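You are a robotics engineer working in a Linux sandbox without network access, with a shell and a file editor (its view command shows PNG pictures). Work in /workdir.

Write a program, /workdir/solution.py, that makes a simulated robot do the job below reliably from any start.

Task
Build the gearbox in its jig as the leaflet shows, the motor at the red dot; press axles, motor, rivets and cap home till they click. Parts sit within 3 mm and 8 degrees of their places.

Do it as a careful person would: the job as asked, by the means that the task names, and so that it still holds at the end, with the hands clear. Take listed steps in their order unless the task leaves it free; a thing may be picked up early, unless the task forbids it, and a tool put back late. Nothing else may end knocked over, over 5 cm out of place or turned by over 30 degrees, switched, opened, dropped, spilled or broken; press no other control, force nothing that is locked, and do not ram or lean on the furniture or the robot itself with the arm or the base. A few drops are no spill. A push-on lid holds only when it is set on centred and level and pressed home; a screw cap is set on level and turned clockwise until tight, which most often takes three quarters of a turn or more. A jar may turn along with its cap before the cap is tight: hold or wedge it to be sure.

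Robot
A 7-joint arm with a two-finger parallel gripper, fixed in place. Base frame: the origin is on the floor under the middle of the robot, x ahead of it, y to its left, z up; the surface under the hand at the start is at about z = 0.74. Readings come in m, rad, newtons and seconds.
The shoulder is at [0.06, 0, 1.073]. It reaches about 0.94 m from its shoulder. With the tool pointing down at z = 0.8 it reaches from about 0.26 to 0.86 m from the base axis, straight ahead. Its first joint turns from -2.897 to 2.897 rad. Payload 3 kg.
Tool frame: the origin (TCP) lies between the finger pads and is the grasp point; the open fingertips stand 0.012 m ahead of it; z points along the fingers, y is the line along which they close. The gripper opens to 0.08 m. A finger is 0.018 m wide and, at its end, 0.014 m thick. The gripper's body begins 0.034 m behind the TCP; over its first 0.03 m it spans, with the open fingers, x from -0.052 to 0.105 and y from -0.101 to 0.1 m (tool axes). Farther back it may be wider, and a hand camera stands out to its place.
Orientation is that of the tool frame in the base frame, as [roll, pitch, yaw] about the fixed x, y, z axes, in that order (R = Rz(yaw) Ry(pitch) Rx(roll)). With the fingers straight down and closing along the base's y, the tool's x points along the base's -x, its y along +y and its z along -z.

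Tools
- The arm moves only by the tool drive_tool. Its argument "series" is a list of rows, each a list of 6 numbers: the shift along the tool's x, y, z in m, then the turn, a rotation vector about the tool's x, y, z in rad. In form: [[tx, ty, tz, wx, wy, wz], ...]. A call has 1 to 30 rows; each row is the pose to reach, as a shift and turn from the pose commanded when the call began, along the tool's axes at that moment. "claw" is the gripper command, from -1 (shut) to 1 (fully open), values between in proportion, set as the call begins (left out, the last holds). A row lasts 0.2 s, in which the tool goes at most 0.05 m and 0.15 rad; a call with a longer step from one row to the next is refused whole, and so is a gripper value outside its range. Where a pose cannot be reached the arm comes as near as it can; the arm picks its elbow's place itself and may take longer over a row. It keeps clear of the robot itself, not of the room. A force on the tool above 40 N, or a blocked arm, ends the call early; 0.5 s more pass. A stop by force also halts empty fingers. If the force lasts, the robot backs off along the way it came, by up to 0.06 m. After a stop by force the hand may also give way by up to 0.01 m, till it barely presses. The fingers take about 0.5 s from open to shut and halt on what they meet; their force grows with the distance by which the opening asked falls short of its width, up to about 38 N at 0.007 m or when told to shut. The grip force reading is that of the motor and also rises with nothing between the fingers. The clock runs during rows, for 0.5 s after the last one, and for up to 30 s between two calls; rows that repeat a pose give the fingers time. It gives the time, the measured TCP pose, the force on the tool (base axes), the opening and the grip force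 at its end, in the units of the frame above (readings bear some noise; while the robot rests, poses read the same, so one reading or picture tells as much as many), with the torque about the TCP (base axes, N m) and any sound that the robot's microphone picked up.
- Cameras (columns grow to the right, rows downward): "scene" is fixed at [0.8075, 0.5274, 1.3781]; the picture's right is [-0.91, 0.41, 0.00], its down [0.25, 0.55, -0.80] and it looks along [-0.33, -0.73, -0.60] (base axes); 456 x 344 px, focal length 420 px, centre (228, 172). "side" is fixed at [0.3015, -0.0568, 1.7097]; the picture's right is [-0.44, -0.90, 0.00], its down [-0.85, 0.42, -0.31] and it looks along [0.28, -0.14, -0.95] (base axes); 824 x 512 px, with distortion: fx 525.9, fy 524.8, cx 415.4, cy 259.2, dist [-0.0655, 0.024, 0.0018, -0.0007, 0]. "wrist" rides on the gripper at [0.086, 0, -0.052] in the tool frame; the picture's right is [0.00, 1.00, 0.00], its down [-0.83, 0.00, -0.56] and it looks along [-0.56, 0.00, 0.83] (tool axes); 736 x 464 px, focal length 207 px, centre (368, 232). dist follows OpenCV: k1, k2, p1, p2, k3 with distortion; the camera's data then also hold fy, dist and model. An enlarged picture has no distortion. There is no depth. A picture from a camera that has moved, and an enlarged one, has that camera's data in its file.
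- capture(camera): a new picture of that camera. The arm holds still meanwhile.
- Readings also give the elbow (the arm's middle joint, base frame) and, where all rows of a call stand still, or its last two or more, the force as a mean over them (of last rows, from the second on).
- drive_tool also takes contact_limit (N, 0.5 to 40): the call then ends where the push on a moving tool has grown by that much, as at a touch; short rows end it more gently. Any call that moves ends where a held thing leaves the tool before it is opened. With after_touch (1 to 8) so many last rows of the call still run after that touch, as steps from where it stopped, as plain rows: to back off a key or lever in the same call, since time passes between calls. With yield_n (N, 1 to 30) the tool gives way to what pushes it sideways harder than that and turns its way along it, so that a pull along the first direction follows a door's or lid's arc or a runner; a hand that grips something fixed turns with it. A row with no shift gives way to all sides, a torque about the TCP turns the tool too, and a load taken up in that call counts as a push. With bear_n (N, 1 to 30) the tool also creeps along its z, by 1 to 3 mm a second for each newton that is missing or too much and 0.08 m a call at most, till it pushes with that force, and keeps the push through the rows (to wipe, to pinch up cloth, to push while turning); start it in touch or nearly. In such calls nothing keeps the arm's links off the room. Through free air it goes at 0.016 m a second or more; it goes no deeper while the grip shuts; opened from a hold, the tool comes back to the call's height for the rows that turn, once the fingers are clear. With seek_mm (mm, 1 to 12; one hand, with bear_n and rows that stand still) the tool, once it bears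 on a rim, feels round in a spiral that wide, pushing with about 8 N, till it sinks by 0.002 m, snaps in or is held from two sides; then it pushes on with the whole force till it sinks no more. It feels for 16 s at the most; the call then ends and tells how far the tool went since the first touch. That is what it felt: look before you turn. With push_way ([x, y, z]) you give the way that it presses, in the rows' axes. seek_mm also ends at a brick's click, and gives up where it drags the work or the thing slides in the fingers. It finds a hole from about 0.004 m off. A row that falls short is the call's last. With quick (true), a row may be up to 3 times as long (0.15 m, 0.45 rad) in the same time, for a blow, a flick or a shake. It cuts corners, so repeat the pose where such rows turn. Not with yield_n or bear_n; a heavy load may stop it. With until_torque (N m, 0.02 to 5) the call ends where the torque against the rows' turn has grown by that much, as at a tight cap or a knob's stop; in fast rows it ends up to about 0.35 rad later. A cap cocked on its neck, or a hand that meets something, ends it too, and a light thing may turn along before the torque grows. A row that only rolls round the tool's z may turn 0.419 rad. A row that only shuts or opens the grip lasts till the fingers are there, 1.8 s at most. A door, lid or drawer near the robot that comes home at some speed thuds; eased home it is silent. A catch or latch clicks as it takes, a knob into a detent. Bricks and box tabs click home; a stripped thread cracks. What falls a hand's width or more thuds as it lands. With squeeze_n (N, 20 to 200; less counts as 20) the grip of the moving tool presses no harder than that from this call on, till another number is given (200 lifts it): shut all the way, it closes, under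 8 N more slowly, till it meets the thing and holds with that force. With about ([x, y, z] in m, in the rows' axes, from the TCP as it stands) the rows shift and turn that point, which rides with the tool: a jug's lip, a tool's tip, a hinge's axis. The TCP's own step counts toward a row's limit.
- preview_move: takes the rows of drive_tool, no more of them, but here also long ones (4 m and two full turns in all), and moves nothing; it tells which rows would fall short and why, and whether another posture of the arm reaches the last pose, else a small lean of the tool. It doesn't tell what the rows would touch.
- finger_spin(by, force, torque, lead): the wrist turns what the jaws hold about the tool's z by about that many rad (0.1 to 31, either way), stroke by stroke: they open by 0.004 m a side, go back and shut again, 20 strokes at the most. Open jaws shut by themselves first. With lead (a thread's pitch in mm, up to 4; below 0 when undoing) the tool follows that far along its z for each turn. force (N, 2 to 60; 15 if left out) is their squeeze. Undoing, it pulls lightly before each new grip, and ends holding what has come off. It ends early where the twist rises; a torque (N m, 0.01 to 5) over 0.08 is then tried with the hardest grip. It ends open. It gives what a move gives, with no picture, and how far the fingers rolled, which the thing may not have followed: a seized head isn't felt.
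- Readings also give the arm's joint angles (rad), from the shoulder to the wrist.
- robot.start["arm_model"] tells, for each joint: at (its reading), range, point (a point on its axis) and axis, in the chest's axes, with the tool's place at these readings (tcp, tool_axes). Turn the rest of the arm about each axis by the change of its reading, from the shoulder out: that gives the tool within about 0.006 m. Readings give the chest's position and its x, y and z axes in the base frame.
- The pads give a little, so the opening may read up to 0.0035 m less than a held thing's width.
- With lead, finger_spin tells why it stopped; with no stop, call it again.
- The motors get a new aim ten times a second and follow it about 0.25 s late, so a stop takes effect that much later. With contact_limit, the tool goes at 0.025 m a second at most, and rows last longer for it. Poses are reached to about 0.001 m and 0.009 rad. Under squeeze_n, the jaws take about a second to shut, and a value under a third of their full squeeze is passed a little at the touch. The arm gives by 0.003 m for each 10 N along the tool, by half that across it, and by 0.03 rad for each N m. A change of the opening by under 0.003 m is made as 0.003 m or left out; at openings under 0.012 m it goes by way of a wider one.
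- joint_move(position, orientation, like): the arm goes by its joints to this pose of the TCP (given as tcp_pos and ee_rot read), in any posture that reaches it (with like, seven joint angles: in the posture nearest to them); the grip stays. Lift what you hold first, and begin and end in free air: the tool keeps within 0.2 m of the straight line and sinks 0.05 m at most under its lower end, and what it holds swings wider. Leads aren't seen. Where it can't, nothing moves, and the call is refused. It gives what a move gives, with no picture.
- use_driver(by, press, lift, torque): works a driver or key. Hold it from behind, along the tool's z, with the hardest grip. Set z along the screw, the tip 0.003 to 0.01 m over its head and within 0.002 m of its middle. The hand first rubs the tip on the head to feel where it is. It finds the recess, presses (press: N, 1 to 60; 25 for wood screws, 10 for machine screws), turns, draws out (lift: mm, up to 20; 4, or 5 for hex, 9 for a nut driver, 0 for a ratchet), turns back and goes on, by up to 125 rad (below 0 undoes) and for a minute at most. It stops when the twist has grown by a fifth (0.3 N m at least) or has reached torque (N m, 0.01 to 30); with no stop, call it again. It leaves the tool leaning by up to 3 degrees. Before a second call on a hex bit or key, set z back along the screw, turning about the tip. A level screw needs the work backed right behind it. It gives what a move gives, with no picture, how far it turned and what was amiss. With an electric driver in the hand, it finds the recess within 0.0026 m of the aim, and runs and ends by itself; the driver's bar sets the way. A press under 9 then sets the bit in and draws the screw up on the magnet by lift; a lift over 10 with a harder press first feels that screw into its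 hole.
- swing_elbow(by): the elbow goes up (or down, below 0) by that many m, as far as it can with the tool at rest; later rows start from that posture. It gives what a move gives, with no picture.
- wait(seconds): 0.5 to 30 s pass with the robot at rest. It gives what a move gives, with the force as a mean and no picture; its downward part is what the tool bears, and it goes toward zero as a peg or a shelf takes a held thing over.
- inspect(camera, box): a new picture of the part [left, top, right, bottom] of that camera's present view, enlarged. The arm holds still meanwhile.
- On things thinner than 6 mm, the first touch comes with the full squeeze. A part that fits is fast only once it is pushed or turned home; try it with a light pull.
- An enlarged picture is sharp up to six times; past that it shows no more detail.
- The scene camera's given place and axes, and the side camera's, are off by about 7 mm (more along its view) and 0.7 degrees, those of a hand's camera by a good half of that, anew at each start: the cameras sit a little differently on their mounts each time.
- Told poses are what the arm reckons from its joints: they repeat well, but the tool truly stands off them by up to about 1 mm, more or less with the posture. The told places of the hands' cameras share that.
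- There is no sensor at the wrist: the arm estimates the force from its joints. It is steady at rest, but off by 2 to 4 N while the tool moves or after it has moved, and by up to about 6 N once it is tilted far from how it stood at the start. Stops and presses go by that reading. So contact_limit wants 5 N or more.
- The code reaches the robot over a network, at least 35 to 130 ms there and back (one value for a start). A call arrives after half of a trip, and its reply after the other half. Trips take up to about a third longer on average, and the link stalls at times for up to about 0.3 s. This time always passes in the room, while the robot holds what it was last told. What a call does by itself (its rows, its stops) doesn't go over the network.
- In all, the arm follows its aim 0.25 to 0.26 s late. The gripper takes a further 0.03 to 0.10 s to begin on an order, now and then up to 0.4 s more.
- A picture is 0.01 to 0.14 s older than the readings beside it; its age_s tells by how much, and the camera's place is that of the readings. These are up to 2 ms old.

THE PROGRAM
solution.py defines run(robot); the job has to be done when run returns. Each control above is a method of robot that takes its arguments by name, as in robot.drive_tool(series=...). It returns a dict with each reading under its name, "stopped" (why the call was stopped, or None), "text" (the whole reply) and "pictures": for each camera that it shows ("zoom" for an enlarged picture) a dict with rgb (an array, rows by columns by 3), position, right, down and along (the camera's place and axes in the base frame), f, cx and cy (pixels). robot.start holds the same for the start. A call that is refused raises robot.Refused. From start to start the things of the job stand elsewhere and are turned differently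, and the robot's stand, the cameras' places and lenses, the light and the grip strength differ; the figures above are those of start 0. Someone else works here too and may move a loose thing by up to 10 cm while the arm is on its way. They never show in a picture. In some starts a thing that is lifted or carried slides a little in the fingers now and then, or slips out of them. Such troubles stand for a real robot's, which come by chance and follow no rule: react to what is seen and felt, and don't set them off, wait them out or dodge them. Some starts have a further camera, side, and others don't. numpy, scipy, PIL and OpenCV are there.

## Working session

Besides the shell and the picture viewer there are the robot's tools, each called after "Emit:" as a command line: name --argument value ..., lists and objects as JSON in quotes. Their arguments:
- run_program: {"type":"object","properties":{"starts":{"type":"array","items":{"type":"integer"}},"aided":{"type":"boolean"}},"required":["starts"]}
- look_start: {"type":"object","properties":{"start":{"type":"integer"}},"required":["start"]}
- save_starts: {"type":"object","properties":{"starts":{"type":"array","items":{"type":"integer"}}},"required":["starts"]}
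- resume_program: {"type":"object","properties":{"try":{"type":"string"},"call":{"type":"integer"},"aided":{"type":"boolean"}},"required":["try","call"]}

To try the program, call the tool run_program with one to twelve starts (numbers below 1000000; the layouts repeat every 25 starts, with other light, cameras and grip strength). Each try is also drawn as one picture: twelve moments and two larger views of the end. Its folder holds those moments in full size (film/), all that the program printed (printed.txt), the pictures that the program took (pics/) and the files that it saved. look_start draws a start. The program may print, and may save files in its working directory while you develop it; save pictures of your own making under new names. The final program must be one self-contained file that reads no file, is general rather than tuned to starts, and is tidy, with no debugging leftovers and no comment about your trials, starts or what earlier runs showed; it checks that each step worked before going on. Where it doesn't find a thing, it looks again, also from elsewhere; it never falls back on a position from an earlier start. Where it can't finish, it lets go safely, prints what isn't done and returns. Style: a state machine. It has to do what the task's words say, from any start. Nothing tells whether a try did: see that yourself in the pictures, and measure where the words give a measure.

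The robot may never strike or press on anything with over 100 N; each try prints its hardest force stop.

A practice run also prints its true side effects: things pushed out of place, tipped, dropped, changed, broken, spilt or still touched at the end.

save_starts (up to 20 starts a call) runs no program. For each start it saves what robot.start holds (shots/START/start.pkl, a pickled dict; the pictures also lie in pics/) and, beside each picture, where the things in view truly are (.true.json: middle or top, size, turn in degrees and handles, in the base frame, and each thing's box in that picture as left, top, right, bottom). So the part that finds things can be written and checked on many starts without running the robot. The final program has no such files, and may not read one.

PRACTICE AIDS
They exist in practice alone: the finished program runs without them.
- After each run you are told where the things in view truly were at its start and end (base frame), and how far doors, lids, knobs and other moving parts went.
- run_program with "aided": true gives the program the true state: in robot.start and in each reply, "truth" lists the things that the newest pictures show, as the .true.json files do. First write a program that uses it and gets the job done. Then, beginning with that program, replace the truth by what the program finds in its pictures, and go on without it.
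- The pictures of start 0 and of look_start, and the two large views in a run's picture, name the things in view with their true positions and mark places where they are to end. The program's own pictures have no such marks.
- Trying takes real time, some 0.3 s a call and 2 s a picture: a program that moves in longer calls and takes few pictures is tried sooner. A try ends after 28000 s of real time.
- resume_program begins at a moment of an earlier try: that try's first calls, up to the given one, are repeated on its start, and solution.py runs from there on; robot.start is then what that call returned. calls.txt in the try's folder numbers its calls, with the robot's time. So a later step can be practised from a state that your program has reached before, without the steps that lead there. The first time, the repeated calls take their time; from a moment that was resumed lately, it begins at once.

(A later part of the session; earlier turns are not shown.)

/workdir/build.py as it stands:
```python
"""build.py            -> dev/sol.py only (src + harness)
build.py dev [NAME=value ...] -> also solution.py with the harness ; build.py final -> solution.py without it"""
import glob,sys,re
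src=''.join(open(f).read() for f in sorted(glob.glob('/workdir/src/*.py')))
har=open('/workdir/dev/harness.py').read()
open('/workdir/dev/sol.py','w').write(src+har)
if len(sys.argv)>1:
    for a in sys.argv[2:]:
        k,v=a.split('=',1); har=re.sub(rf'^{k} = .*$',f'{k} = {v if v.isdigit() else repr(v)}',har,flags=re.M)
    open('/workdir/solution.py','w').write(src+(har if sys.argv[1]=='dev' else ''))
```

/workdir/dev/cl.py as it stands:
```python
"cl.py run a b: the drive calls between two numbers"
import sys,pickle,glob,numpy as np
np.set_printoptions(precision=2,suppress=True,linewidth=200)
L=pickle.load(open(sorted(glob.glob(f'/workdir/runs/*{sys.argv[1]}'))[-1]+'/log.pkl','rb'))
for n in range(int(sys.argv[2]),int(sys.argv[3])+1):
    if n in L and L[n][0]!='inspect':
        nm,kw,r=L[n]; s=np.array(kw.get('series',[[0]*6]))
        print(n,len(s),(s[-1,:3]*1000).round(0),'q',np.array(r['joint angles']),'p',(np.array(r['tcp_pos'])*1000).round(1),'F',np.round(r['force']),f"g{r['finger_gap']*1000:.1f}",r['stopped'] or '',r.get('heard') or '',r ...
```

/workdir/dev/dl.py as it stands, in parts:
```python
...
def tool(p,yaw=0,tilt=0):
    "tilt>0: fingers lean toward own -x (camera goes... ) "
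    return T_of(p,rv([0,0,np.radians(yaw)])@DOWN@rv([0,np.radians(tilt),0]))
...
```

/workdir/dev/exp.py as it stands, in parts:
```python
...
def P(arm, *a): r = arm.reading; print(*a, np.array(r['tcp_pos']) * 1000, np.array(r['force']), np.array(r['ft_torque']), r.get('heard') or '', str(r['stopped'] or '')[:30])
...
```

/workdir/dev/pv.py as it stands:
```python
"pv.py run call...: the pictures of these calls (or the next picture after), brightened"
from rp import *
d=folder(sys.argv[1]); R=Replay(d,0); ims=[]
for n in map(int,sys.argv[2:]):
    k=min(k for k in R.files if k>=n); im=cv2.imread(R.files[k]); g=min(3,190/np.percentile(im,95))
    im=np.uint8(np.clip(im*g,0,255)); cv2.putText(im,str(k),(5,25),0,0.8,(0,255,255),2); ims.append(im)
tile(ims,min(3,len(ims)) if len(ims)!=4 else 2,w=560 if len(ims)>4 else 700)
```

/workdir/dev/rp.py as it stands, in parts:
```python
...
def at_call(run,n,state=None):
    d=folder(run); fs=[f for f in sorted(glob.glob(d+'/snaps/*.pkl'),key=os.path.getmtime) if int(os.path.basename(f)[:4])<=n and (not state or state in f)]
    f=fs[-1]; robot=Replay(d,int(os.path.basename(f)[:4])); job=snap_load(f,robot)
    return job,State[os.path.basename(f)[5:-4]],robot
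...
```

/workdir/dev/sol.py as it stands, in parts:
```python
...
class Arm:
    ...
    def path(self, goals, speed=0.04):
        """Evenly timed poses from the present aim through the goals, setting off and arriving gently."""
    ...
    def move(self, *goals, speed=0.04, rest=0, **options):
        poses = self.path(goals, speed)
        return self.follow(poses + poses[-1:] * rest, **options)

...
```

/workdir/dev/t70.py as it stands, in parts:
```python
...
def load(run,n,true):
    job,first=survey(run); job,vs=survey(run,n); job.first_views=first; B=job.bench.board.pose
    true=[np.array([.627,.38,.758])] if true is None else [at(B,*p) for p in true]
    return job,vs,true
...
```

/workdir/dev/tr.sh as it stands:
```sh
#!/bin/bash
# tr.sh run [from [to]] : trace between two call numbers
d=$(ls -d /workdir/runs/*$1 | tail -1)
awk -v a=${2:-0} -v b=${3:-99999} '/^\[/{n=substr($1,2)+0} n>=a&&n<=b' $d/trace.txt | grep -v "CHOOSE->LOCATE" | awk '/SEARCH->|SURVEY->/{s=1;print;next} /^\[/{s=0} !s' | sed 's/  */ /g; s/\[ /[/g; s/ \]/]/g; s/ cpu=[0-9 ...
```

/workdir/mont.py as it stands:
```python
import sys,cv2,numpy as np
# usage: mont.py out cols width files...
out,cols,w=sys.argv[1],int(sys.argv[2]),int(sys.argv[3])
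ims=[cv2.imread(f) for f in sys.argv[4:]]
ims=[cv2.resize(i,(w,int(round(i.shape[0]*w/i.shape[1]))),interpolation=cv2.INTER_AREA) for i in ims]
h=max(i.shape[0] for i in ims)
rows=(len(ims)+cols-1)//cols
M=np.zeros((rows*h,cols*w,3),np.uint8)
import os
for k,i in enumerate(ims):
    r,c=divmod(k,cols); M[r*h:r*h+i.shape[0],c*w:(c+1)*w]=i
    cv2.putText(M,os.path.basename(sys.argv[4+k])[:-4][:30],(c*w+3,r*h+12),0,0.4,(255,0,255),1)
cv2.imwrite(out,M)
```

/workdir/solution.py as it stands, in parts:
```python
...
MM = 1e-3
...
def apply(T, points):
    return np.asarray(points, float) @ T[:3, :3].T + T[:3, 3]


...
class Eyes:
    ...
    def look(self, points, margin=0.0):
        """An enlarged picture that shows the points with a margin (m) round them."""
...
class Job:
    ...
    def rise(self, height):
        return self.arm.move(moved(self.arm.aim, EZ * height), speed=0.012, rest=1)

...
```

```bash
cd /workdir; cat runs/037_start206/printed.txt | tail -5; dmesg 2>/dev/null | tail -5; python dev/an.py 037 | cut -c1-1100 | grep -v "^[0-9]* [a-z ]*: L[0-9]*([^)]*) seat[0-9.,/]* \(A[0-9]*([^)]*) \)\?\(P[0-9]* \*\)\?$"
```

```text
== 037_start203 
38 motor: L38(.46 t90) holder8.2,45/45 A51(h.55 d0.7 r4 g.78) 
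82 axle: L82(.69 t0) seat0.0,0/0 P16 * L104(.68 t0) seat0.0,0/0 P15 * L126(.68 t0) seat0.0,0/0 P15 * L148(.68 t0) seat0.0,0/0 P12 * 
173 white gear: L173(.81 t0) seat0.6,0/0 L192(.76 t0) seat0.7,0/0 L211(.77 t0) seat1.1,4/4 
249 motor: L249(.59 t0) seat0.8,0/0 C(0.1 1.0 0.2) home0.9,0/0 P34 C(0.1 1.2 1.1) home0.9,0/0 P16 * 
355 rivet: L355(.72 t91) aside12.9,25/25 
388 rivet: L388(.82 t90) lying9.9,0/0 L402(.77 t91) lying13.5,0/1 L416(.77 t90) aside11.2,0/0 L430(.73 t90) holder7.9,52/38 L447(.72 t0) seat0.3,0/0 A458(h.70 d1.0 r4 g.68) C(0.0 1.5 0.1 ) home0.3,0/0 P14 * L484(.78 t90) lying9.4,0/0 L498(.77 t90) seat7.2,52/38 C(0.0 1.4 0.1) home0.3,0/0 P16 * L531(.75 t90) seat6.3,42/48 C(0.1 1.3 0.3) home0.3,0/0 P15 * L563(.79 t90) seat6.7,45/45 C(0.0 1.3 0.6) home0.3,0/0 P14 * 
== 037_start204 
52 axle: L52(.70 t0) seat0.0,0/0 CARRY62>SEARCH SEARCH64 L82(.81 t90) lying9.5,0/0 L100(.86 t90) holder7.1,48/42 L120(.71 t0) seat0.0,0/0 CARRY133>SEARCH SEARCH135 L153(.68 t76) holder13.2,16/60 L174(.70 t0) seat0.0,0/0 P14 * L199(.70 t0) seat0.0,0/0 P14 * L221(.70 t0) seat0.0,0/0 P14 * L246(.68 t0) seat0.0,0/0 P16 * 
272 white gear: L272(.81 t0) seat0.6,0/0 L291(.75 t0) seat0.7,0/0 L310(.77 t0) seat1.1,4/4 
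348 motor: L348(.72 t90) seat5.6,30/60 A359(h.64 d1.6 r2 g.78) C(0.2 1.8 1.8) home0.9,0/0 P20 * 
404 yellow sleeve: L404(.69 t0) noplan L409(.69 t0) noplan L413(.67 t0) noplan L417(.66 t0) noplan L421( t0)>SEARCH SEARCH421 SEARCH439 SEARCH457 L475(.86 t0) seat0.7,16/16 A486(h.97 d1.9 r1 g.65) 
513 roller: L513(.86 t34) upright6.7,20/35 
527 rivet: L527(.82 t103) lying11.6,20/33 L541(.78 t91) aside14.1,38/38 CARRY556>SEARCH SEARCH558 L580(.64 t70) holder8.2,38/32 L597(.84 t90) lying14.7,20/20 
632 rivet: L632(.82 t90) holder7.7,52/38 L649(.75 t0) seat0.3,0/0 CARRY659>SEARCH SEARCH661 L682(0.02 t90)>CHOOSE L686(.78 t90) lying9.7,0/0 L700(.81 t90) seat9.9,42/48 C(0.0 1.5 0.7) home0.3,0/0 P16 * L735(.64 t2) seat0.3,0/0 P15 * L758(.67 t0)>SEARCH SEARCH762 L780(.56 t0)>SEARCH SEARCH784 L802(.02 t0)>CHOOSE L806(0.09 t0)>CHOOSE L810(.62 t0)>CHOOSE L814(.13 t90)>SEARCH SEARCH818 L836(.60 t0)>SEARCH SEARCH840 L858(.59 t0)>SEARCH SEARCH862 L880(0.11 t90)>CHOOSE L884(.36 t90)>CHOOSE L888(.54 t0)>SEARCH SEARCH892 L910(.37 t0)>SEARCH SEARCH914
== 037_start205 
26 blue sleeve: L26(.88 t0) upright3.2,0/0 
40 rivet: L40(.83 t90) lying11.2,0/0 
73 axle: L73(.71 t0) seat0.0,0/0 P16 * L95(.69 t0) seat0.0,0/0 P14 * L120(.67 t0) seat0.0,0/0 P14 * L145(.71 t0) seat0.0,0/0 P14 * 
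170 white gear: L170(.81 t0) seat0.6,0/0 L189(.78 t0) seat0.6,0/0 L208(.75 t0) seat0.6,0/0 
246 motor: L246(.66 t90) lying11.3,4/4 L260(.72 t90) holder6.0,48/42 L277(.62 t0) seat0.8,0/0 C(0.1 1.1 1.3 ) home0.9,0/0 P35 C(0.1 1.0 0.9) home0.9,0/0 P15 * 
384 plate: L384(.86 t0) seat0.2,4/4 A395(h.24 d0.3 r16 g.69) L402(.40 t16)>SEARCH SEARCH406 L424(.86 t0) seat1.4,0/0 
446 rivet: L446(.76 t89) lying9.6,0/1 L460(.77 t90) lying13.6,0/0 L475(.78 t90) holder7.7,50/40 L492(.74 t0) seat0.3,0/0 A506(h.75 d1.3 r2 g.70) P15 * L517(.77 t90) lying9.4,0/0 L531(.75 t90) lying13.9,0/0 L546(.77 t90) holder7.7,50/40 L563(.75 t0) seat0.3,0/0 A577(h.80 d1.3 r2 g.51) P14 * L589(.72 t90) seat5.2,48/42 C(0.1 1.4 0.2) home0.3,0/0 P15 * L621(.82 t90) lying9.3,0/0 L635(.78 t90) seat5.5,50/40 C(0.1 1.3 0.3 ) home0.3,0/0 P13 * 
== 037_start206 
63 axle: L63(.69 t0)
== 037_start208 
34 motor: L34(.53 t90) holder8.1,45/45 
72 axle: L72(.70 t0) seat0.0,0/0 P16 * L94(.69 t0) seat0.0,0/0 P18 * L117(.69 t0) seat0.0,0/0 P16 * L140(.67 t0) seat0.0,0/0 P18 * 
162 white gear: L162(.83 t0) seat0.6,0/0 L181(.81 t0) seat0.6,0/0 L200(.80 t0) seat0.6,0/0 
238 motor: L238(.68 t0) seat0.8,0/0 C(0.0 0.7 0.0) home0.9,0/0 P20 * 
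327 rivet: L327(.80 t90) aside12.5,20/20 
360 rivet: L360(.75 t91) lying9.9,8/7 L374(.76 t90) holder8.2,34/56 L394(.73 t0) seat0.3,0/0 P17 * L416(.72 t90) lying9.4,0/0 L430(.78 t90) seat5.9,50/40 C(0.0 1.4 0.5) home0.3,0/0 P16 * L466(.81 t90) seat5.4,50/40 C(0.0 1.2 0.2 ) home0.3,0/0 P18 * L498(.82 t90) lying11.2,4/4 L512(.78 t90) seat5.5,50/40 C(0.0 1.3 0.2) home0.3,0/0 P17 * 
== 037_start209 
34 case: L34(.81 t0) seat0.2,4/4 x A53(h.75 d2.2 r0 g.83) 
61 axle: L61(.72 t0) seat0.0,0/0 P15 * L83(.71 t0) seat0.0,0/0 P17 * L108(.71 t0) seat0.0,0/0 CARRY118>SEARCH SEARCH120 L138(.59 t90) noplan L142(.72 t0) seat0.0,0/0 P16 * L167(.61 t90) noplan L171(.51 t90) noplan L176(.59 t90) noplan L181(.63 t90) noplan L185( t90)>SEARCH SEARCH185 L203(.46 t90)>CHOOSE L207(.70 t34) noplan L211(.44 t34)>CHOOSE L215(.33 t90)>CHOOSE L219(.43 t60)>SEARCH SEARCH223 L241(.58 t47) aside11.3,0/0 pick245>LOCATE[met=0.39 gap=30.9] L252(.48 t47)>SEARCH SEARCH256 L274(.41 t45)>CHOOSE L279(.64 t90)>CHOOSE L283(.38 t30)>CHOOSE L287(.64 t0) aside12.9,15/15 pick291>LOCATE[met=0.00 gap=16.9] L294(.64 t0) aside12.9,15/15 pick299>LOCATE[met=0.00 gap=16.9] L302(.68 t0) noplan 
307 output gear: L307(.77 t0) upright3.5,0/0 
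321 axle: L321(.07 t0)>SEARCH SEARCH325 L343(.68 t0) aside12.2,19/19 pick347>LOCATE[met=0.00 gap=17.2] L349(.56 t6) aside15.5,43/43 pick356>LOCATE[met=0.00 gap=14.1] L359(.72 t10) holder5.4,0/10 pick364>LOCATE[met=0.30 gap=8.3] L366(.66 t10) aside11.7,8/8 L380( t10)>FINISH
== 037_start210 
34 case: L34(.77 t0) aside12.2,16/16 L49(.72 t0) seat0.2,0/0 
72 axle: L72(.67 t0)
== 037_start211 
52 axle: L52(.68 t0) seat0.0,0/0 P15 * L74(.70 t0) seat0.0,0/0 P16 * L96(.69 t0) seat0.0,0/0 P17 * L121(.69 t0) seat0.0,0/0 P17 * 
143 white gear: L143(.78 t0) seat0.6,0/0 L162(.77 t0) seat0.6,0/0 L181(.82 t0) seat0.6,0/0 
219 motor: L219(.67 t88) lying9.4,0/2 L233(.73 t90) seat6.5,34/56 A244(h.63 d3.1 r8 g.81) L251(.61 t0) seat0.7,0/0 C(0.0 1.3 0.3) home0.9,0/0 P18 * 
283 red sleeve: L283(.84 t0) rake9.2,48/13 A296(h.93 d0.1 r0 g.36) L307(.90 t91) aside12.0,4/4 CARRY318>SEARCH SEARCH324 L342(.91 t90) upright6.8,48/32 L356(.85 t0) seat0.1,0/0 
395 blue sleeve: L395(.90 t0) seat0.2,0/0 A406(h.46 d2.2 r36 g.73) A410(h.42 d2.3 r6 g.67) A413(h.20 d2.1 r6 g.65) A416(h.48 d2.8 r6 g.69) A419(h.16 d7.7 r5 g.65) A423(h.47 d3.2 r2 g.70) C(0.6 0.1 1.0)>LOCATE L431(.37 t1)>SEARCH SEARCH438 L456(.91 t0) seat0.6,0/0 
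495 rivet: L495(.83 t90) lying9.7,8/8 L509(.81 t90) lying13.5,0/0 L523(.73 t90) holder7.7,50/40 L546(.66 t0) seat0.3,0/0 P17 * L568(.70 t90) lying9.5,0/0 L582(.77 t90) seat5.8,50/40 C(0.3 1.2 0.9) home0.3,0/0 P15 * L615(.81 t90) seat5.3,50/40 A626(h.43 d1.9 r22 g.68) A629(h.45 d0.6 r0 g.67) x A637(h.40 d0.5 r0 g.62) C(1.0 2.4 0.0)>LOCATE L645(.46 t0)>SEARCH SEARCH649 L667(.78 t90) lying9.4,0/0 L681(.79 t90) seat5.4,50/40 x C(0.0 1.3 0.3 ) home0.3,0/0 P18 * L721(.77 t180) lying10.8,30/45 L735(.78 t90) lying13.5,0/0 L749(.78 t90) seat5.5,50/40 x x x x x x x x x x x x L862(.77 t0) seat0.3,0/0 P17 * 
```

View /workdir/runs/037_start204/film.png

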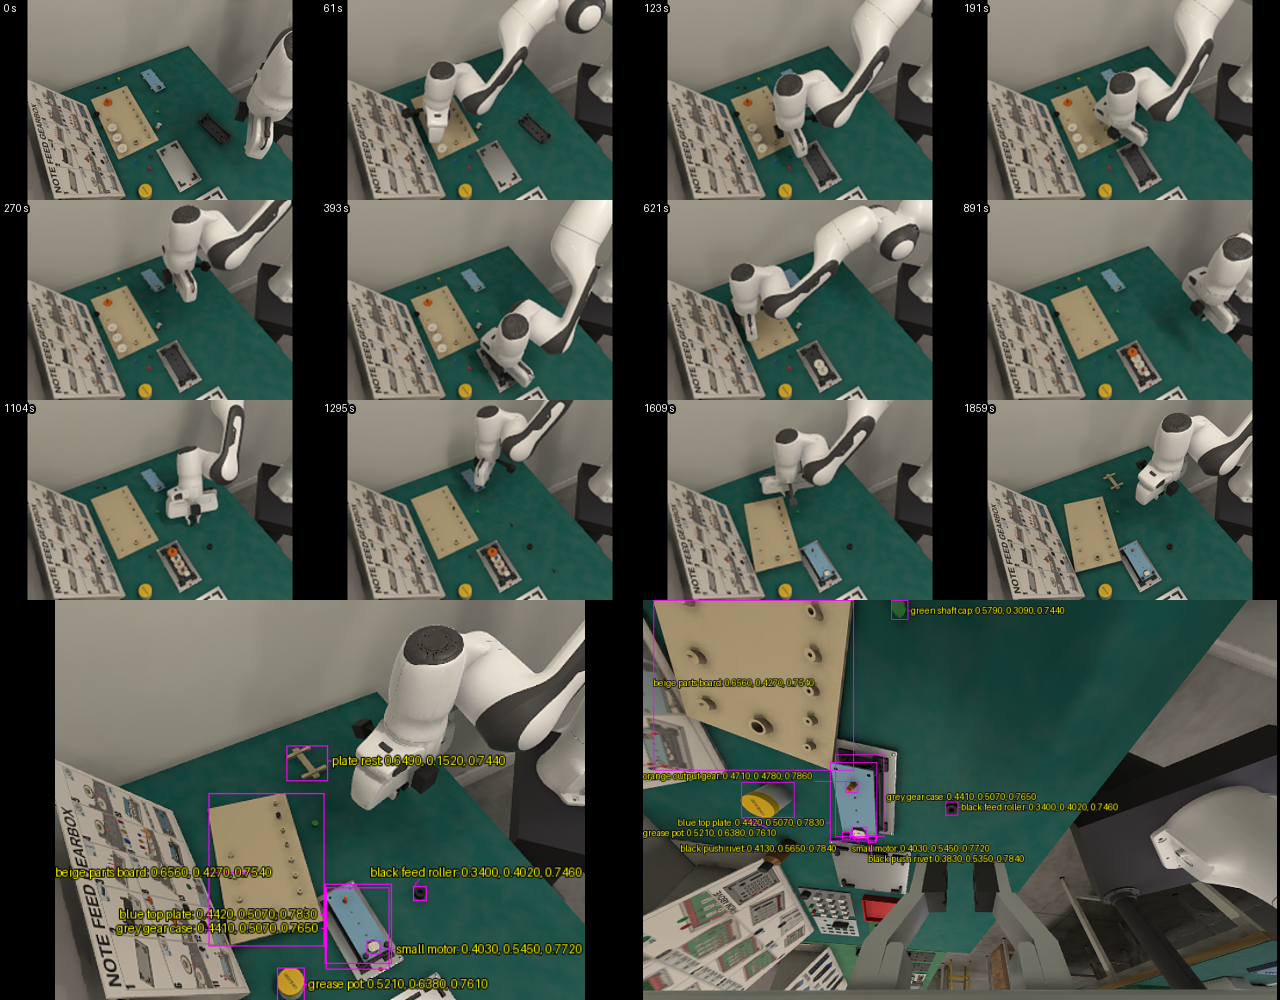

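```bash
cd /workdir && W=260 dev/tr.sh 037_start204 645 790 | grep -v "^    fit" | head -70; ls runs/037_start206; cat runs/037_start206/printed.txt; tail -3 runs/037_start206/calls.txt | cut -c1-200
```

```text
[646] INSERT->RELEASE rivet b=[90. -57.02 35.22] t0 t=1359
[647] RELEASE->LOCATE rivet b=[88.8 -57.84 17.1] t0 t=1362
[649] LOCATE->PLAN rivet b=[89.53 -58.08 17.59] t0 t=1368
 identify rivet score=0.75 d=[0.35 -0.69 0.49] tilt=0
[653] PLAN->PICK rivet b=[89.53 -58.08 17.59] t0 goal=seat cost=0.3 w=9.5 rough=False tilt 0->0 lift=0.0 mid=[0. -0. 14.] t=1368
[653] PICK->CARRY rivet b=[89.53 -58.08 17.59] t0 gap=8.8 t=1382
 fit rivet met=0.91 d=[0.03 -0.07 0.1] r=[0.01 -0.02 0.]
[659] CARRY->SEARCH rivet b=[-20.56 -48.05 38.58] t0 t=1386
 #660 [] row 6: the held thing left th p=[658.5 364.6 794.1] F=[-0. 1. -1.] 
[661] SEARCH->CHOOSE rivet b=[-20.56 -48.05 38.58] t0 roller[-273 -246 11]; cap[-36 -142 6].98; rivet[-201 -27 5].53; rivet[-156 -237 6]; rivet[18 -58 18]; rivet[7 -79 21].40 fix=[0.76 -0.62 9.23][-0.15 -0.01 0.08] t=1418
[682] LOCATE->CHOOSE rivet b=[-201.06 -27.37 4.84] t90 t=1430
 identify rivet score=-0.02 d=[-6.21 -11.11 -1.88] tilt=41
[686] LOCATE->PLAN rivet b=[-155.87 -236.05 5.13] t90 t=1436
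 identify rivet score=0.78 d=[0.72 0.26 -0.67] tilt=90
[690] PLAN->PICK rivet b=[-155.87 -236.05 5.13] t90 goal=lying cost=9.7 w=9.5 rough=False tilt 0->0 lift=5.4 mid=[4.5 0. 7.85] t=1436
[690] PICK->CARRY rivet b=[-155.87 -236.05 5.13] t90 gap=8.4 t=1450
 fit rivet met=0.93 d=[-0.55 -0.04 0.16] r=[0. 0. -0.28]
[696] CARRY->INSERT rivet b=[-155.87 -236.05 5.13] t90 t=1454
[697] INSERT->RELEASE rivet b=[-155.87 -236.05 5.13] t90 t=1456
[698] RELEASE->LOCATE rivet b=[-388.47 -266.36 5.89] t90 t=1459
[700] LOCATE->PLAN rivet b=[-388.24 -265.92 5.16] t90 t=1465
 identify rivet score=0.81 d=[0.48 0.16 -0.73] tilt=90
[704] PLAN->PICK rivet b=[-388.24 -265.92 5.16] t90 goal=seat cost=9.9 w=9.5 rough=False tilt 42->48 lift=4.0 mid=[-1.71 -0. 14.04] t=1465
[704] PICK->CARRY rivet b=[-388.24 -265.92 5.16] t90 gap=8.4 t=1480
 fit rivet met=0.85 d=[-0.55 -0.36 0.02] r=[-0.02 -0.04 0.18]
[710] CARRY->ALIGN rivet b=[-388.24 -265.92 5.16] t90 t=1491
[712] ALIGN->INSERT rivet b=[-335.93 -121.57 63.31] t0 seat[0.22 19.11 0.11] t=1494
 register met=0.72 d=[-0.07 -0.32 -0.69] r=0.21
 hand 0.90 0.93 0.94 0.46 0.41 0.37 0.90 0.90 d=[0.3 -0.04 0.06] r=[-0.05 -0.27 0.05]
[715] INSERT->RELEASE rivet b=[-335.93 -121.57 63.31] t0 seat[0.22 19.11 0.11] t=1496
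[716] RELEASE->CHECK rivet b=[-335.83 -121.47 48.72] t0 seat[0.13 4.52 0.32] t=1498
[718] CHECK->PLAN rivet b=[-335.69 -121.55 45.75] t1 seat[0.03 1.55 0.78] t=1498
 register met=0.70 d=[-0.26 -0.48 -0.88] r=0.23
 fit rivet met=0.96 d=[0. -0.03 1.53] r=[0.55 -0.54 -0.]
 fit rivet met=0.96 d=[-0. -0.03 -0.95] r=[0.55 -0.55 -0.]
 fit rivet met=0.40 d=[-0. 0.03 -0.12] r=[0.74 0.48 0.]
[720] PLAN->PICK rivet b=[-335.69 -121.55 45.75] t1 seat[0.03 1.55 0.78] goal=home cost=0.3 w=9.5 rough=False tilt 0->0 lift=0.0 mid=[0. -0. 14.] t=1498
[720] PICK->INSERT rivet b=[-335.69 -121.55 45.75] t1 seat[0.03 1.55 0.78] gap=8.4 t=1520
 fit rivet met=0.90 d=[0.23 0.64 0.2] r=[0.01 -0.02 0.]
[727] INSERT->PRESS rivet b=[-335.69 -121.55 45.75] t1 seat[0.03 1.55 0.78] t=1522
[728] PRESS->RELEASE rivet b=[-335.69 -121.55 45.75] t1 seat[0.03 1.55 0.78] t=1525
 #729 [] p=[383. 535.8 799.2] F=[-2. -0. 10.] 
 #730 [] snap p=[382.9 535.6 798.2] F=[-3. -4. 16.] 
[731] RELEASE->CHECK rivet b=[-335.8 -121.11 44.76] t0 seat[0.43 0.55 0.29] t=1529
[733] CHECK->CHOOSE rivet b=[-335.71 -121.53 44.2] t0 seat[0. 0. 0.] t=1529
 register met=0.67 d=[-0.3 0.05 -0.43] r=0.11
 fit rivet met=0.89 d=[-0.04 -0. -0.06] r=[0.42 -0.47 0.]
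[735] LOCATE->PLAN rivet b=[-60.91 -65.4 22.21] t2 t=1535
 identify rivet score=0.64 d=[-0.06 -0.23 0.4] tilt=2
[739] PLAN->PICK rivet b=[-60.91 -65.4 22.21] t2 goal=seat cost=0.3 w=9.5 rough=False tilt 0->0 lift=0.0 mid=[0. -0. 14.] t=1535
[739] PICK->CARRY rivet b=[-60.91 -65.4 22.21] t2 gap=8.4 t=1548
 fit rivet met=0.82 d=[0.18 -0.22 0.06] r=[0.08 0.01 0.]
[745] CARRY->ALIGN rivet b=[-60.91 -65.4 22.21] t2 t=1553
[746] ALIGN->INSERT rivet b=[-335.92 -79.48 63.07] t0 seat[0.15 18.85 0.2] t=1556
 register met=0.59 d=[0.18 -0.42 -0.34] r=0.11
 hand 0.80 0.87 0.80 0.53 0.47 0.43 0.81 0.81 d=[0.16 0.06 0.19] r=[-1.3 0.01 -0.]
[749] INSERT->PRESS rivet b=[-335.92 -79.48 63.07] t0 seat[0.15 18.85 0.2] t=1558
 #750 ['contact_limit=7'] row 10: the force on the tool p=[413.4 566.4 802.1] F=[-1. 0. 1.] 
[750] PRESS->RELEASE rivet b=[-335.92 -79.48 63.07] t0 seat[0.15 18.85 0.2] t=1564
 #752 [] p=[412.9 566.5 798.8] F=[1. -1. 9.] 
 #753 [] snap p=[413. 566.5 797.7] F=[-1. -3. 15.] 
[754] RELEASE->CHECK rivet b=[-335.78 -79.56 44.44] t0 seat[0.03 0.22 0.2] t=1566
[756] CHECK->CHOOSE rivet b=[-335.78 -79.53 44.21] t0 seat[0. 0. 0.] t=1566
 register met=0.53 d=[-0.62 0.15 -0.73] r=-0.03
 fit rivet met=0.86 d=[-0.14 0.05 -0.09] r=[0.19 -0.06 0.]
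[758] LOCATE->SEARCH rivet b=[7. -79.23 21.06] t0 t=1573
 identify rivet score=0.67 d=[0.27 -0. 0.61] tilt=3
[762] SEARCH->CHOOSE rivet b=[7. -79.23 21.06] t0 roller[-273 -246 11]; cap[-36 -142 6].98; rivet[18 -58 18]; rivet[7 -79 21].15 fix=[0.76 -0.62 9.23][-0.15 -0.01 0.08] t=1599
[780] LOCATE->SEARCH rivet b=[7. -79.23 21.06] t0 t=1612
 identify rivet score=0.56 d=[-0.27 -0.58 0.81] tilt=3
calls.txt
film
film.png
pics
printed.txt
snaps
solution.py
start.pkl
trace.txt
65 136.1 s inspect
66 138.1 s drive_tool
67 138.1 s inspect
```

```bash
cd /workdir && python dev/cl.py 037_start204 640 662 | cut -c1-220; cd dev && python pv.py 037_start204 650 652 655
```

```text
640 8 [-12.  -0.   9.] q [ 1.19  0.73  0.29  1.99 -1.08  1.26 -0.37] p [233.6 474.9 754.9] F [2. 3. 0.] g15.1   
641 1 [0. 0. 0.] q [ 1.19  0.73  0.29  1.99 -1.08  1.26 -0.37] p [233.6 474.8 754.9] F [2. 2. 1.] g8.4   
642 6 [ 28.   0. -22.] q [ 1.17  0.65  0.31  2.03 -1.05  1.28 -0.41] p [234.1 474.5 789.8] F [ 2.  3. -2.] g8.4   
643 28 [317. -71. 411.] q [ 0.38  0.88 -0.12  1.59 -1.75 -0.05  1.83] p [719.8 276.9 784.9] F [ 1.  0. -2.] g8.4   
646 5 [ 4. -1.  4.] q [ 0.27  0.89  0.02  1.6  -1.8   0.03  1.81] p [718.9 275.6 779. ] F [ 1.  0. -1.] g8.4   
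647 9 [ 6. -0.  8.] q [ 0.16  0.91  0.15  1.59 -1.87  0.09  1.79] p [718.4 276.1 769.4] F [-0.  0. -0.] g8.4   
648 1 [0. 0. 0.] q [ 0.16  0.91  0.15  1.59 -1.87  0.09  1.79] p [718.7 275.1 769.5] F [-0.  2. -1.] g13.4   
649 6 [-15.  -0. -20.] q [ 0.16  0.85  0.14  1.64 -1.77  0.08  1.7 ] p [718.9 275.8 794.1] F [ 1. -0. -1.] g13.4   
650 15 [-18.  44. -39.] q [-0.1   0.96  0.73  1.47 -0.72  0.99 -0.09] p [697.6 314.7 835.9] F [ 0.  0. -3.] g13.4   
652 7 [ -0. -90.  -0.] q [-0.08  1.09  0.69  1.19 -0.68  1.09 -0.28] p [769.6 260.7 836.2] F [-1. -0. -3.] g13.4   
654 8 [10. 44. 40.] q [-0.07  1.04  0.63  1.38 -0.68  0.95  0.2 ] p [728.2 279.4 796.1] F [-1.  0. -2.] g16.4   
656 3 [ 0. -0. 10.] q [-0.06  1.05  0.62  1.38 -0.69  0.93  0.21] p [728.4 279.  785.4] F [-1. -0. -0.] g16.4   
657 8 [ 0.  0. 15.] q [-0.05  1.08  0.61  1.36 -0.69  0.92  0.21] p [728.7 279.4 771.1] F [-1. -0. -1.] g16.4   
658 1 [0. 0. 0.] q [-0.05  1.08  0.61  1.36 -0.69  0.92  0.21] p [729.3 279.2 773.2] F [ 1.  0. -0.] g8.8   
659 6 [ -0.  -0. -35.] q [-0.08  1.03  0.65  1.39 -0.69  0.96  0.21] p [728.7 279.1 805. ] F [ 2.  0. -5.] g8.8   
660 23 [170. 395. -13.] q [ 0.03  0.98  0.65  1.51 -0.7   0.89  0.39] p [658.5 364.6 794.1] F [-0.  1. -1.] g0.0 stopped in row 6: the held thing left the tool; the commanded pose is now the measured one  
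661 6 [  0.   0. -30.] q [ 0.01  0.93  0.67  1.53 -0.67  0.92  0.38] p [658.4 364.5 824. ] F [-0.  0. -1.] g0.0   
662 16 [ 332.  182. -116.] q [-1.06  0.34  2.04  2.62 -0.47  0.73  0.58] p [280.7 356.5 940.2] F [-1. -0. -1.] g0.0   
```

View /workdir/m.png

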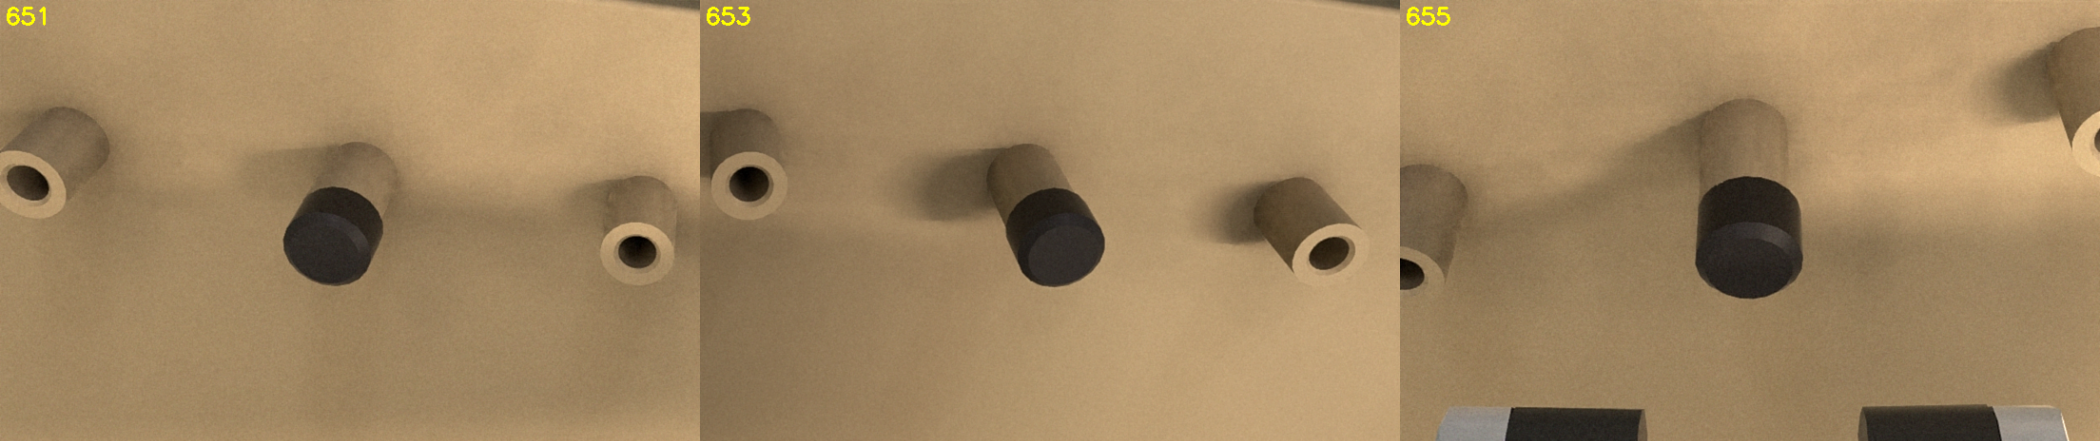

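```bash
cd /workdir && cat > dev/t84.py <<'E'
from rp import *
from sol import *
import re
for d in sorted(glob.glob('/workdir/runs/03[3-9]_start*')):
    if not os.path.exists(d+'/log.pkl'): continue
    L=pickle.load(open(d+'/log.pkl','rb')); lines=open(d+'/trace.txt').read().split('\n')
    for i,l in enumerate(lines):
        m=re.match(r'\[(\d+)\] PICK->CARRY rivet b=\[(.*?)\] t(\d+)',l)
        if not m or int(m[3])>5: continue
        b=np.array(m[2].split(),float)
        if abs(b[1]+58)>2: continue
        n=int(m[1]); g=next(k for k in range(n+3,n+14) if L[k][0]=='drive_tool' and len(L[k][1]['series'])==1 and 'claw' in L[k][1])
        job,_,_=at_call(os.path.basename(d),n,'PICK'); fl=job.bench.floor
        z=lambda k:(L[k][2]['tcp_pos'][2]-fl)*1000-12
        print(os.path.basename(d),g,f"plan tip {(job.move.tool[2,3]-fl)*1000-12:.1f} before {z(g-1):.1f} after {z(g):.1f} gap {L[g][2]['finger_gap']*1000:.1f} F {L[g-1][2]['force'][2]:.1f} {L[g][2]['force'][2]:.1f} lift {L[g+1][2]['force'][2]:.1f} floor {fl*1000:.1f} q3 {L[g][2]['joint angles'][2]:.2f}")
E
python dev/t84.py; python dev/cl.py 036_start1 444 450 | cut -c1-200;  grep -n "BOARD\|RIVET\|GUARD" src/c_models.py
```

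```text
033_start15 521 plan tip 19.4 before 19.7 after 19.8 gap 8.4 F -0.5 -0.4 lift -1.5 floor 739.2 q3 -0.43
033_start15 652 plan tip 19.1 before 19.0 after 19.5 gap 8.7 F 0.4 1.9 lift -2.5 floor 739.2 q3 -0.52
033_start18 440 plan tip 19.2 before 19.8 after 19.9 gap 8.6 F 0.9 0.5 lift -1.4 floor 740.8 q3 -0.03
033_start18 480 plan tip 19.2 before 19.0 after 19.3 gap 8.8 F 0.1 0.0 lift -0.5 floor 740.8 q3 -0.12
033_start22 470 plan tip 19.2 before 19.3 after 19.4 gap 8.7 F 0.9 0.5 lift -2.2 floor 740.0 q3 0.58
033_start22 525 plan tip 19.2 before 19.1 after 19.6 gap 8.4 F -0.6 0.5 lift -1.0 floor 740.0 q3 0.20
033_start22 580 plan tip 18.9 before 19.1 after 19.2 gap 8.4 F 0.3 0.4 lift -0.1 floor 740.0 q3 0.18
033_start23 402 plan tip 19.4 before 20.0 after 20.3 gap 8.5 F 1.4 1.2 lift -1.8 floor 739.8 q3 0.06
033_start23 491 plan tip 19.1 before 19.3 after 19.4 gap 8.5 F 1.8 2.5 lift -1.1 floor 739.8 q3 -0.20
033_start24 417 plan tip 20.0 before 20.0 after 20.1 gap 8.8 F -0.5 0.3 lift -0.5 floor 739.5 q3 -0.15
033_start7 444 plan tip 19.3 before 19.1 after 19.1 gap 8.5 F 0.8 1.0 lift -0.3 floor 739.1 q3 -0.08
034_start0 434 plan tip 19.3 before 19.9 after 19.8 gap 8.5 F -0.1 2.3 lift 0.0 floor 740.0 q3 0.05
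034_start15 491 plan tip 19.0 before 18.6 after 19.1 gap 8.7 F 0.3 0.2 lift 0.4 floor 739.4 q3 0.65
034_start15 563 plan tip 19.6 before 20.0 after 20.0 gap 8.5 F 1.6 1.7 lift -0.4 floor 739.4 q3 0.28
034_start15 617 plan tip 19.6 before 19.2 after 19.3 gap 8.5 F 0.5 0.7 lift -0.3 floor 739.4 q3 0.38
034_start2 451 plan tip 19.6 before 19.4 after 19.5 gap 8.3 F -0.5 -0.9 lift -1.9 floor 739.1 q3 -0.15
034_start2 491 plan tip 19.7 before 19.7 after 19.7 gap 8.3 F -0.7 -0.7 lift -1.6 floor 739.1 q3 0.18
034_start23 458 plan tip 19.6 before 19.4 after 19.6 gap 8.5 F 1.3 0.5 lift -1.1 floor 739.9 q3 -0.15
034_start23 548 plan tip 18.7 before 18.9 after 19.0 gap 8.8 F 0.6 0.8 lift -0.6 floor 739.9 q3 -0.55
036_start1 447 plan tip 18.8 before 19.3 after 19.8 gap 8.6 F 0.7 2.8 lift -0.6 floor 739.4 q3 -0.03
036_start18 482 plan tip 18.9 before 18.9 after 19.1 gap 8.8 F 0.6 0.6 lift -1.1 floor 740.7 q3 0.62
036_start19 522 plan tip 19.0 before 19.4 after 19.6 gap 8.6 F -0.5 -0.2 lift -1.7 floor 740.2 q3 -0.07
036_start23 432 plan tip 18.9 before 18.8 after 18.8 gap 8.5 F 1.7 1.0 lift -1.7 floor 740.1 q3 -0.35
036_start24 516 plan tip 19.2 before 19.6 after 19.3 gap 8.8 F -0.1 0.1 lift -0.6 floor 739.7 q3 -0.13
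036_start7 439 plan tip 19.6 before 18.9 after 19.0 gap 8.5 F 0.9 0.9 lift 0.5 floor 738.9 q3 -0.07
037_start203 456 plan tip 19.4 before 19.4 after 19.6 gap 8.8 F -0.1 1.8 lift 0.8 floor 739.6 q3 -0.15
037_start204 658 plan tip 19.6 before 19.9 after 22.0 gap 8.8 F -0.8 -0.5 lift -5.1 floor 739.2 q3 0.61
037_start205 504 plan tip 19.6 before 20.0 after 20.1 gap 8.7 F -1.5 -0.8 lift -2.2 floor 739.3 q3 -0.04
037_start205 575 plan tip 19.6 before 20.0 after 20.2 gap 8.7 F -1.2 -0.8 lift -3.3 floor 739.3 q3 -0.03
037_start208 403 plan tip 19.3 before 19.2 after 19.2 gap 8.7 F 1.6 1.8 lift -1.5 floor 740.0 q3 0.39
037_start211 555 plan tip 19.4 before 19.5 after 19.6 gap 8.7 F 1.2 1.0 lift 0.3 floor 739.8 q3 -0.19
445 3 [ 0. -0. 10.] q [ 0.52  0.85 -0.03  1.55  0.03  0.74 -0.05] p [677.9 330.5 785.7] F [0. 0. 1.] g16.8   
446 8 [ 0. -0. 15.] q [ 0.51  0.88 -0.03  1.54  0.03  0.73 -0.05] p [678.  330.4 770.7] F [ 1. -1.  1.] g16.8   
447 1 [0. 0. 0.] q [ 0.51  0.88 -0.03  1.53  0.03  0.73 -0.05] p [678.1 330.5 771.2] F [ 1. -0.  3.] g8.6   
448 6 [ -0.   0. -35.] q [ 0.51  0.81 -0.03  1.56  0.03  0.77 -0.05] p [677.5 329.8 804.7] F [ 2. -0. -1.] g0.0 stopped in row 5: the held thing left the tool; the commanded pose is now the measured o
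449 6 [  0.  -0. -30.] q [ 0.51  0.76 -0.03  1.57  0.03  0.81 -0.05] p [677.8 330.  834.9] F [ 2. -1. -0.] g0.0   
450 16 [ 325.  231. -105.] q [ 0.83 -0.14  0.2   2.62  0.04  0.67  0.23] p [280.7 366.6 939.5] F [ 1. -2.  1.] g0.0   
8:RIVET_CUPS = [(18 + 36 * i, -58) for i in range(4)]
23:    for place in RIVET_CUPS:
155:BOARD, JIG, REST = Kind("board", board_shape()), Kind("jig", jig_shape()), Kind("plate rest", rest_shape())
160:GUARD = Kind("room round an axle", Shape().cone(3, 0, 34.5))
168:RIVET = Kind("rivet", rivet_shape(), 16, 9.5, (9, 16))
```

```bash
cd /workdir && cat dev/exp.py; cat dev/x9.py; ls runs/037_start204/snaps | grep "^065"
```

```text
"exp.py snapshot file : solution.py = program + harness + the experiment(job, arm, robot) in file"
import sys,subprocess
subprocess.run(['python','/workdir/build.py'])
s=open('/workdir/dev/sol.py').read()+open(sys.argv[2]).read()+f'''
def run(robot):
    robot = Recorder(robot, int(os.path.basename({sys.argv[1]!r})[:4])); job = snap_load({sys.argv[1]!r}, robot)
    try: experiment(job, job.arm, robot)
    except Exception: print(traceback.format_exc()[-700:])
    open('trace.txt', 'w').write('\\n'.join(_LOG) + '\\n'); pickle.dump(robot.log, open('log.pkl', 'wb'))
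def P(arm, *a): r = arm.reading; print(*a, np.array(r['tcp_pos']) * 1000, np.array(r['force']), np.array(r['ft_torque']), r.get('heard') or '', str(r['stopped'] or '')[:30])
'''
open('/workdir/solution.py','w').write(s)
def scatter(job, arm, robot, kind, places, stop):
    b = job.bench; os.makedirs('snaps', exist_ok=True)
    for place, tilt in places:
        job.part = min((p for p in b.loose if p.kind is kind), key=lambda p: p.middle[0]); job.aside = False; job.tries.clear(); job.raked = None
        job.step = next(s for s in STEPS if s.kind is kind and s not in b.built)
        state = State.LOCATE
        while state is not State.CARRY: state = job.enter(state)
        job.travel(pose(place, tool_axes(b.joints.bearing(place) + 2.0) @ rot(EY * tilt * DEG)))
        arm.grip(0.04); job.dropped()
    job.tries.clear(); state = State.SEARCH; job.step = None; job.begin_step(next(s for s in STEPS if s not in b.built))
    while state is not State.DONE:
        state = traced(job, state, robot)
        if len(b.built) >= stop and state is State.CHOOSE: state = State.FINISH
    print('built', len(b.built))
def experiment(job, arm, robot):
    b = job.bench; B = b.board.pose
    scatter(job, arm, robot, AXLE, [(at(B, -100, -200, 70), 25), (at(B, 0, 5, 75), 25), (at(b.jig.pose, 5, 12, 75), 20), (at(b.loose_plate().pose, 0, 0, 60), 25)], 5)
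0653_PICK.pkl
0653_PLAN.pkl
0659_CARRY.pkl
```

```bash
cd /workdir && cat > dev/x10.py <<'E'
def experiment(job, arm, robot):
    P(arm, 'closed', arm.gap)
    job.eyes.look(apply(arm.pose, [(-0.02, -0.02, 0.03), (0.02, 0.02, 0.0)]), 0.005)
    for h in (2, 3, 5, 10):
        job.rise(h * MM); P(arm, h, arm.gap)
        job.eyes.look(apply(arm.pose, [(-0.02, -0.02, 0.03), (0.02, 0.02, 0.0)]), 0.005)
    r = robot.wait(seconds=1); print(r['force'], r['ft_torque'])
E
python dev/exp.py /workdir/runs/037_start204/snaps/0653_PICK.pkl dev/x10.py; sed -i 's/^    try: experiment/    job.arm.reading = robot.start; job.arm.aim = job.arm.pose\n    try: experiment/' solution.py; tail -8 solution.py | cut -c1-150
```

```text
def run(robot):
    robot = Recorder(robot, int(os.path.basename('/workdir/runs/037_start204/snaps/0653_PICK.pkl')[:4])); job = snap_load('/workdir/runs/037_start204/
    job.arm.reading = robot.start; job.arm.aim = job.arm.pose
    try: experiment(job, job.arm, robot)
    except Exception: print(traceback.format_exc()[-700:])
    open('trace.txt', 'w').write('\n'.join(_LOG) + '\n'); pickle.dump(robot.log, open('log.pkl', 'wb'))
def P(arm, *a): r = arm.reading; print(*a, np.array(r['tcp_pos']) * 1000, np.array(r['force']), np.array(r['ft_torque']), r.get('heard') or '', str(r[
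```

Emit:
resume_program --try "037_start204" --call 658

```text
start 204: the program ran to its end; ended at 1387 s after 10 calls; force stops 0; side effects: none; picture: runs/038_start204/film.png
truly, at the start (base frame, m): grey gear case middle [0.337, 0.323, 0.757], turned 146.0 degrees; white gear middle [0.656, 0.511, 0.758], turned -45.0 degrees; white gear middle [0.691, 0.476, 0.758], turned -45.0 degrees; white gear middle [0.727, 0.44, 0.758], turned -45.0 degrees; orange output gear middle [0.796, 0.328, 0.762], turned 87.0 degrees; long red sleeve middle [0.535, 0.553, 0.748], turned 19.0 degrees; blue top plate middle [0.649, 0.152, 0.75], turned -41.0 degrees; black feed roller middle [0.816, 0.398, 0.751], turned 86.0 degrees; small motor middle [0.555, 0.381, 0.748], turned 83.0 degrees; black push rivet middle [0.841, 0.256, 0.745], turned 148.0 degrees; green shaft cap middle [0.579, 0.309, 0.744], turned -35.0 degrees; grease pot middle [0.521, 0.638, 0.761], turned -33.0 degrees; flux bottle middle [0.44, 0.748, 0.773], turned -45.0 degrees
truly, at the end (base frame, m): grey gear case middle [0.44, 0.508, 0.765], turned -45.0 degrees; white gear middle [0.419, 0.529, 0.762], turned 15.0 degrees; white gear middle [0.436, 0.512, 0.766], turned 15.0 degrees; white gear middle [0.453, 0.495, 0.77], turned 25.0 degrees; orange output gear middle [0.47, 0.478, 0.786], turned 94.0 degrees; long red sleeve middle [0.419, 0.529, 0.773], turned 65.0 degrees; blue top plate middle [0.441, 0.508, 0.783], turned -45.0 degrees; black feed roller middle [0.34, 0.402, 0.746], turned 155.0 degrees; small motor middle [0.403, 0.545, 0.772], turned 130.0 degrees; black push rivet middle [0.713, 0.27, 0.759], turned 177.0 degrees; black push rivet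 middle [0.665, 0.32, 0.757], turned 66.0 degrees; green shaft cap middle [0.579, 0.309, 0.744], turned -35.0 degrees; beige parts board middle [0.697, 0.372, 0.749], turned -49.0 degrees; plate rest middle [0.649, 0.152, 0.744], turned -41.0 degrees; leaflet middle [0.8, 0.584, 0.873], turned -45.0 degrees; grease pot middle [0.521, 0.638, 0.761], turned -33.0 degrees
closed 0.0088 [729.2 279.1 773.1] [ 1.3  0.  -0.5] [0.09 0.01 0.03]  
2 0.0088 [728.4 278.9 773.3] [-2.9 -2.6  6.9] [-0.17  0.26 -0.11]  
3 0.0086 [728.3 279.1 775.3] [ 1.3  0.8 -4.2] [ 0.25 -0.02 -0.05]  
5 0.0 [728.7 278.8 776.2] [-0.2  0.1 -1.1] [ 0.15 -0.03 -0.03]  stopped in row 1: the held thi
10 0.0 [728.6 279.7 786.2] [-0.4 -0.1 -1.4] [ 0.27 -0.07  0.05]  
[-0.4, -0.2, -1.4] [0.29, -0.07, 0.05]
```

```bash
cd /workdir && ls runs/038_start204/pics | tail -6; python mont.py m.png 5 400 $(ls runs/038_start204/pics/*zoom.png | tail -5)
```

```text
718_zoom.json
718_zoom.png
720_zoom.json
720_zoom.png
722_zoom.json
722_zoom.png
```

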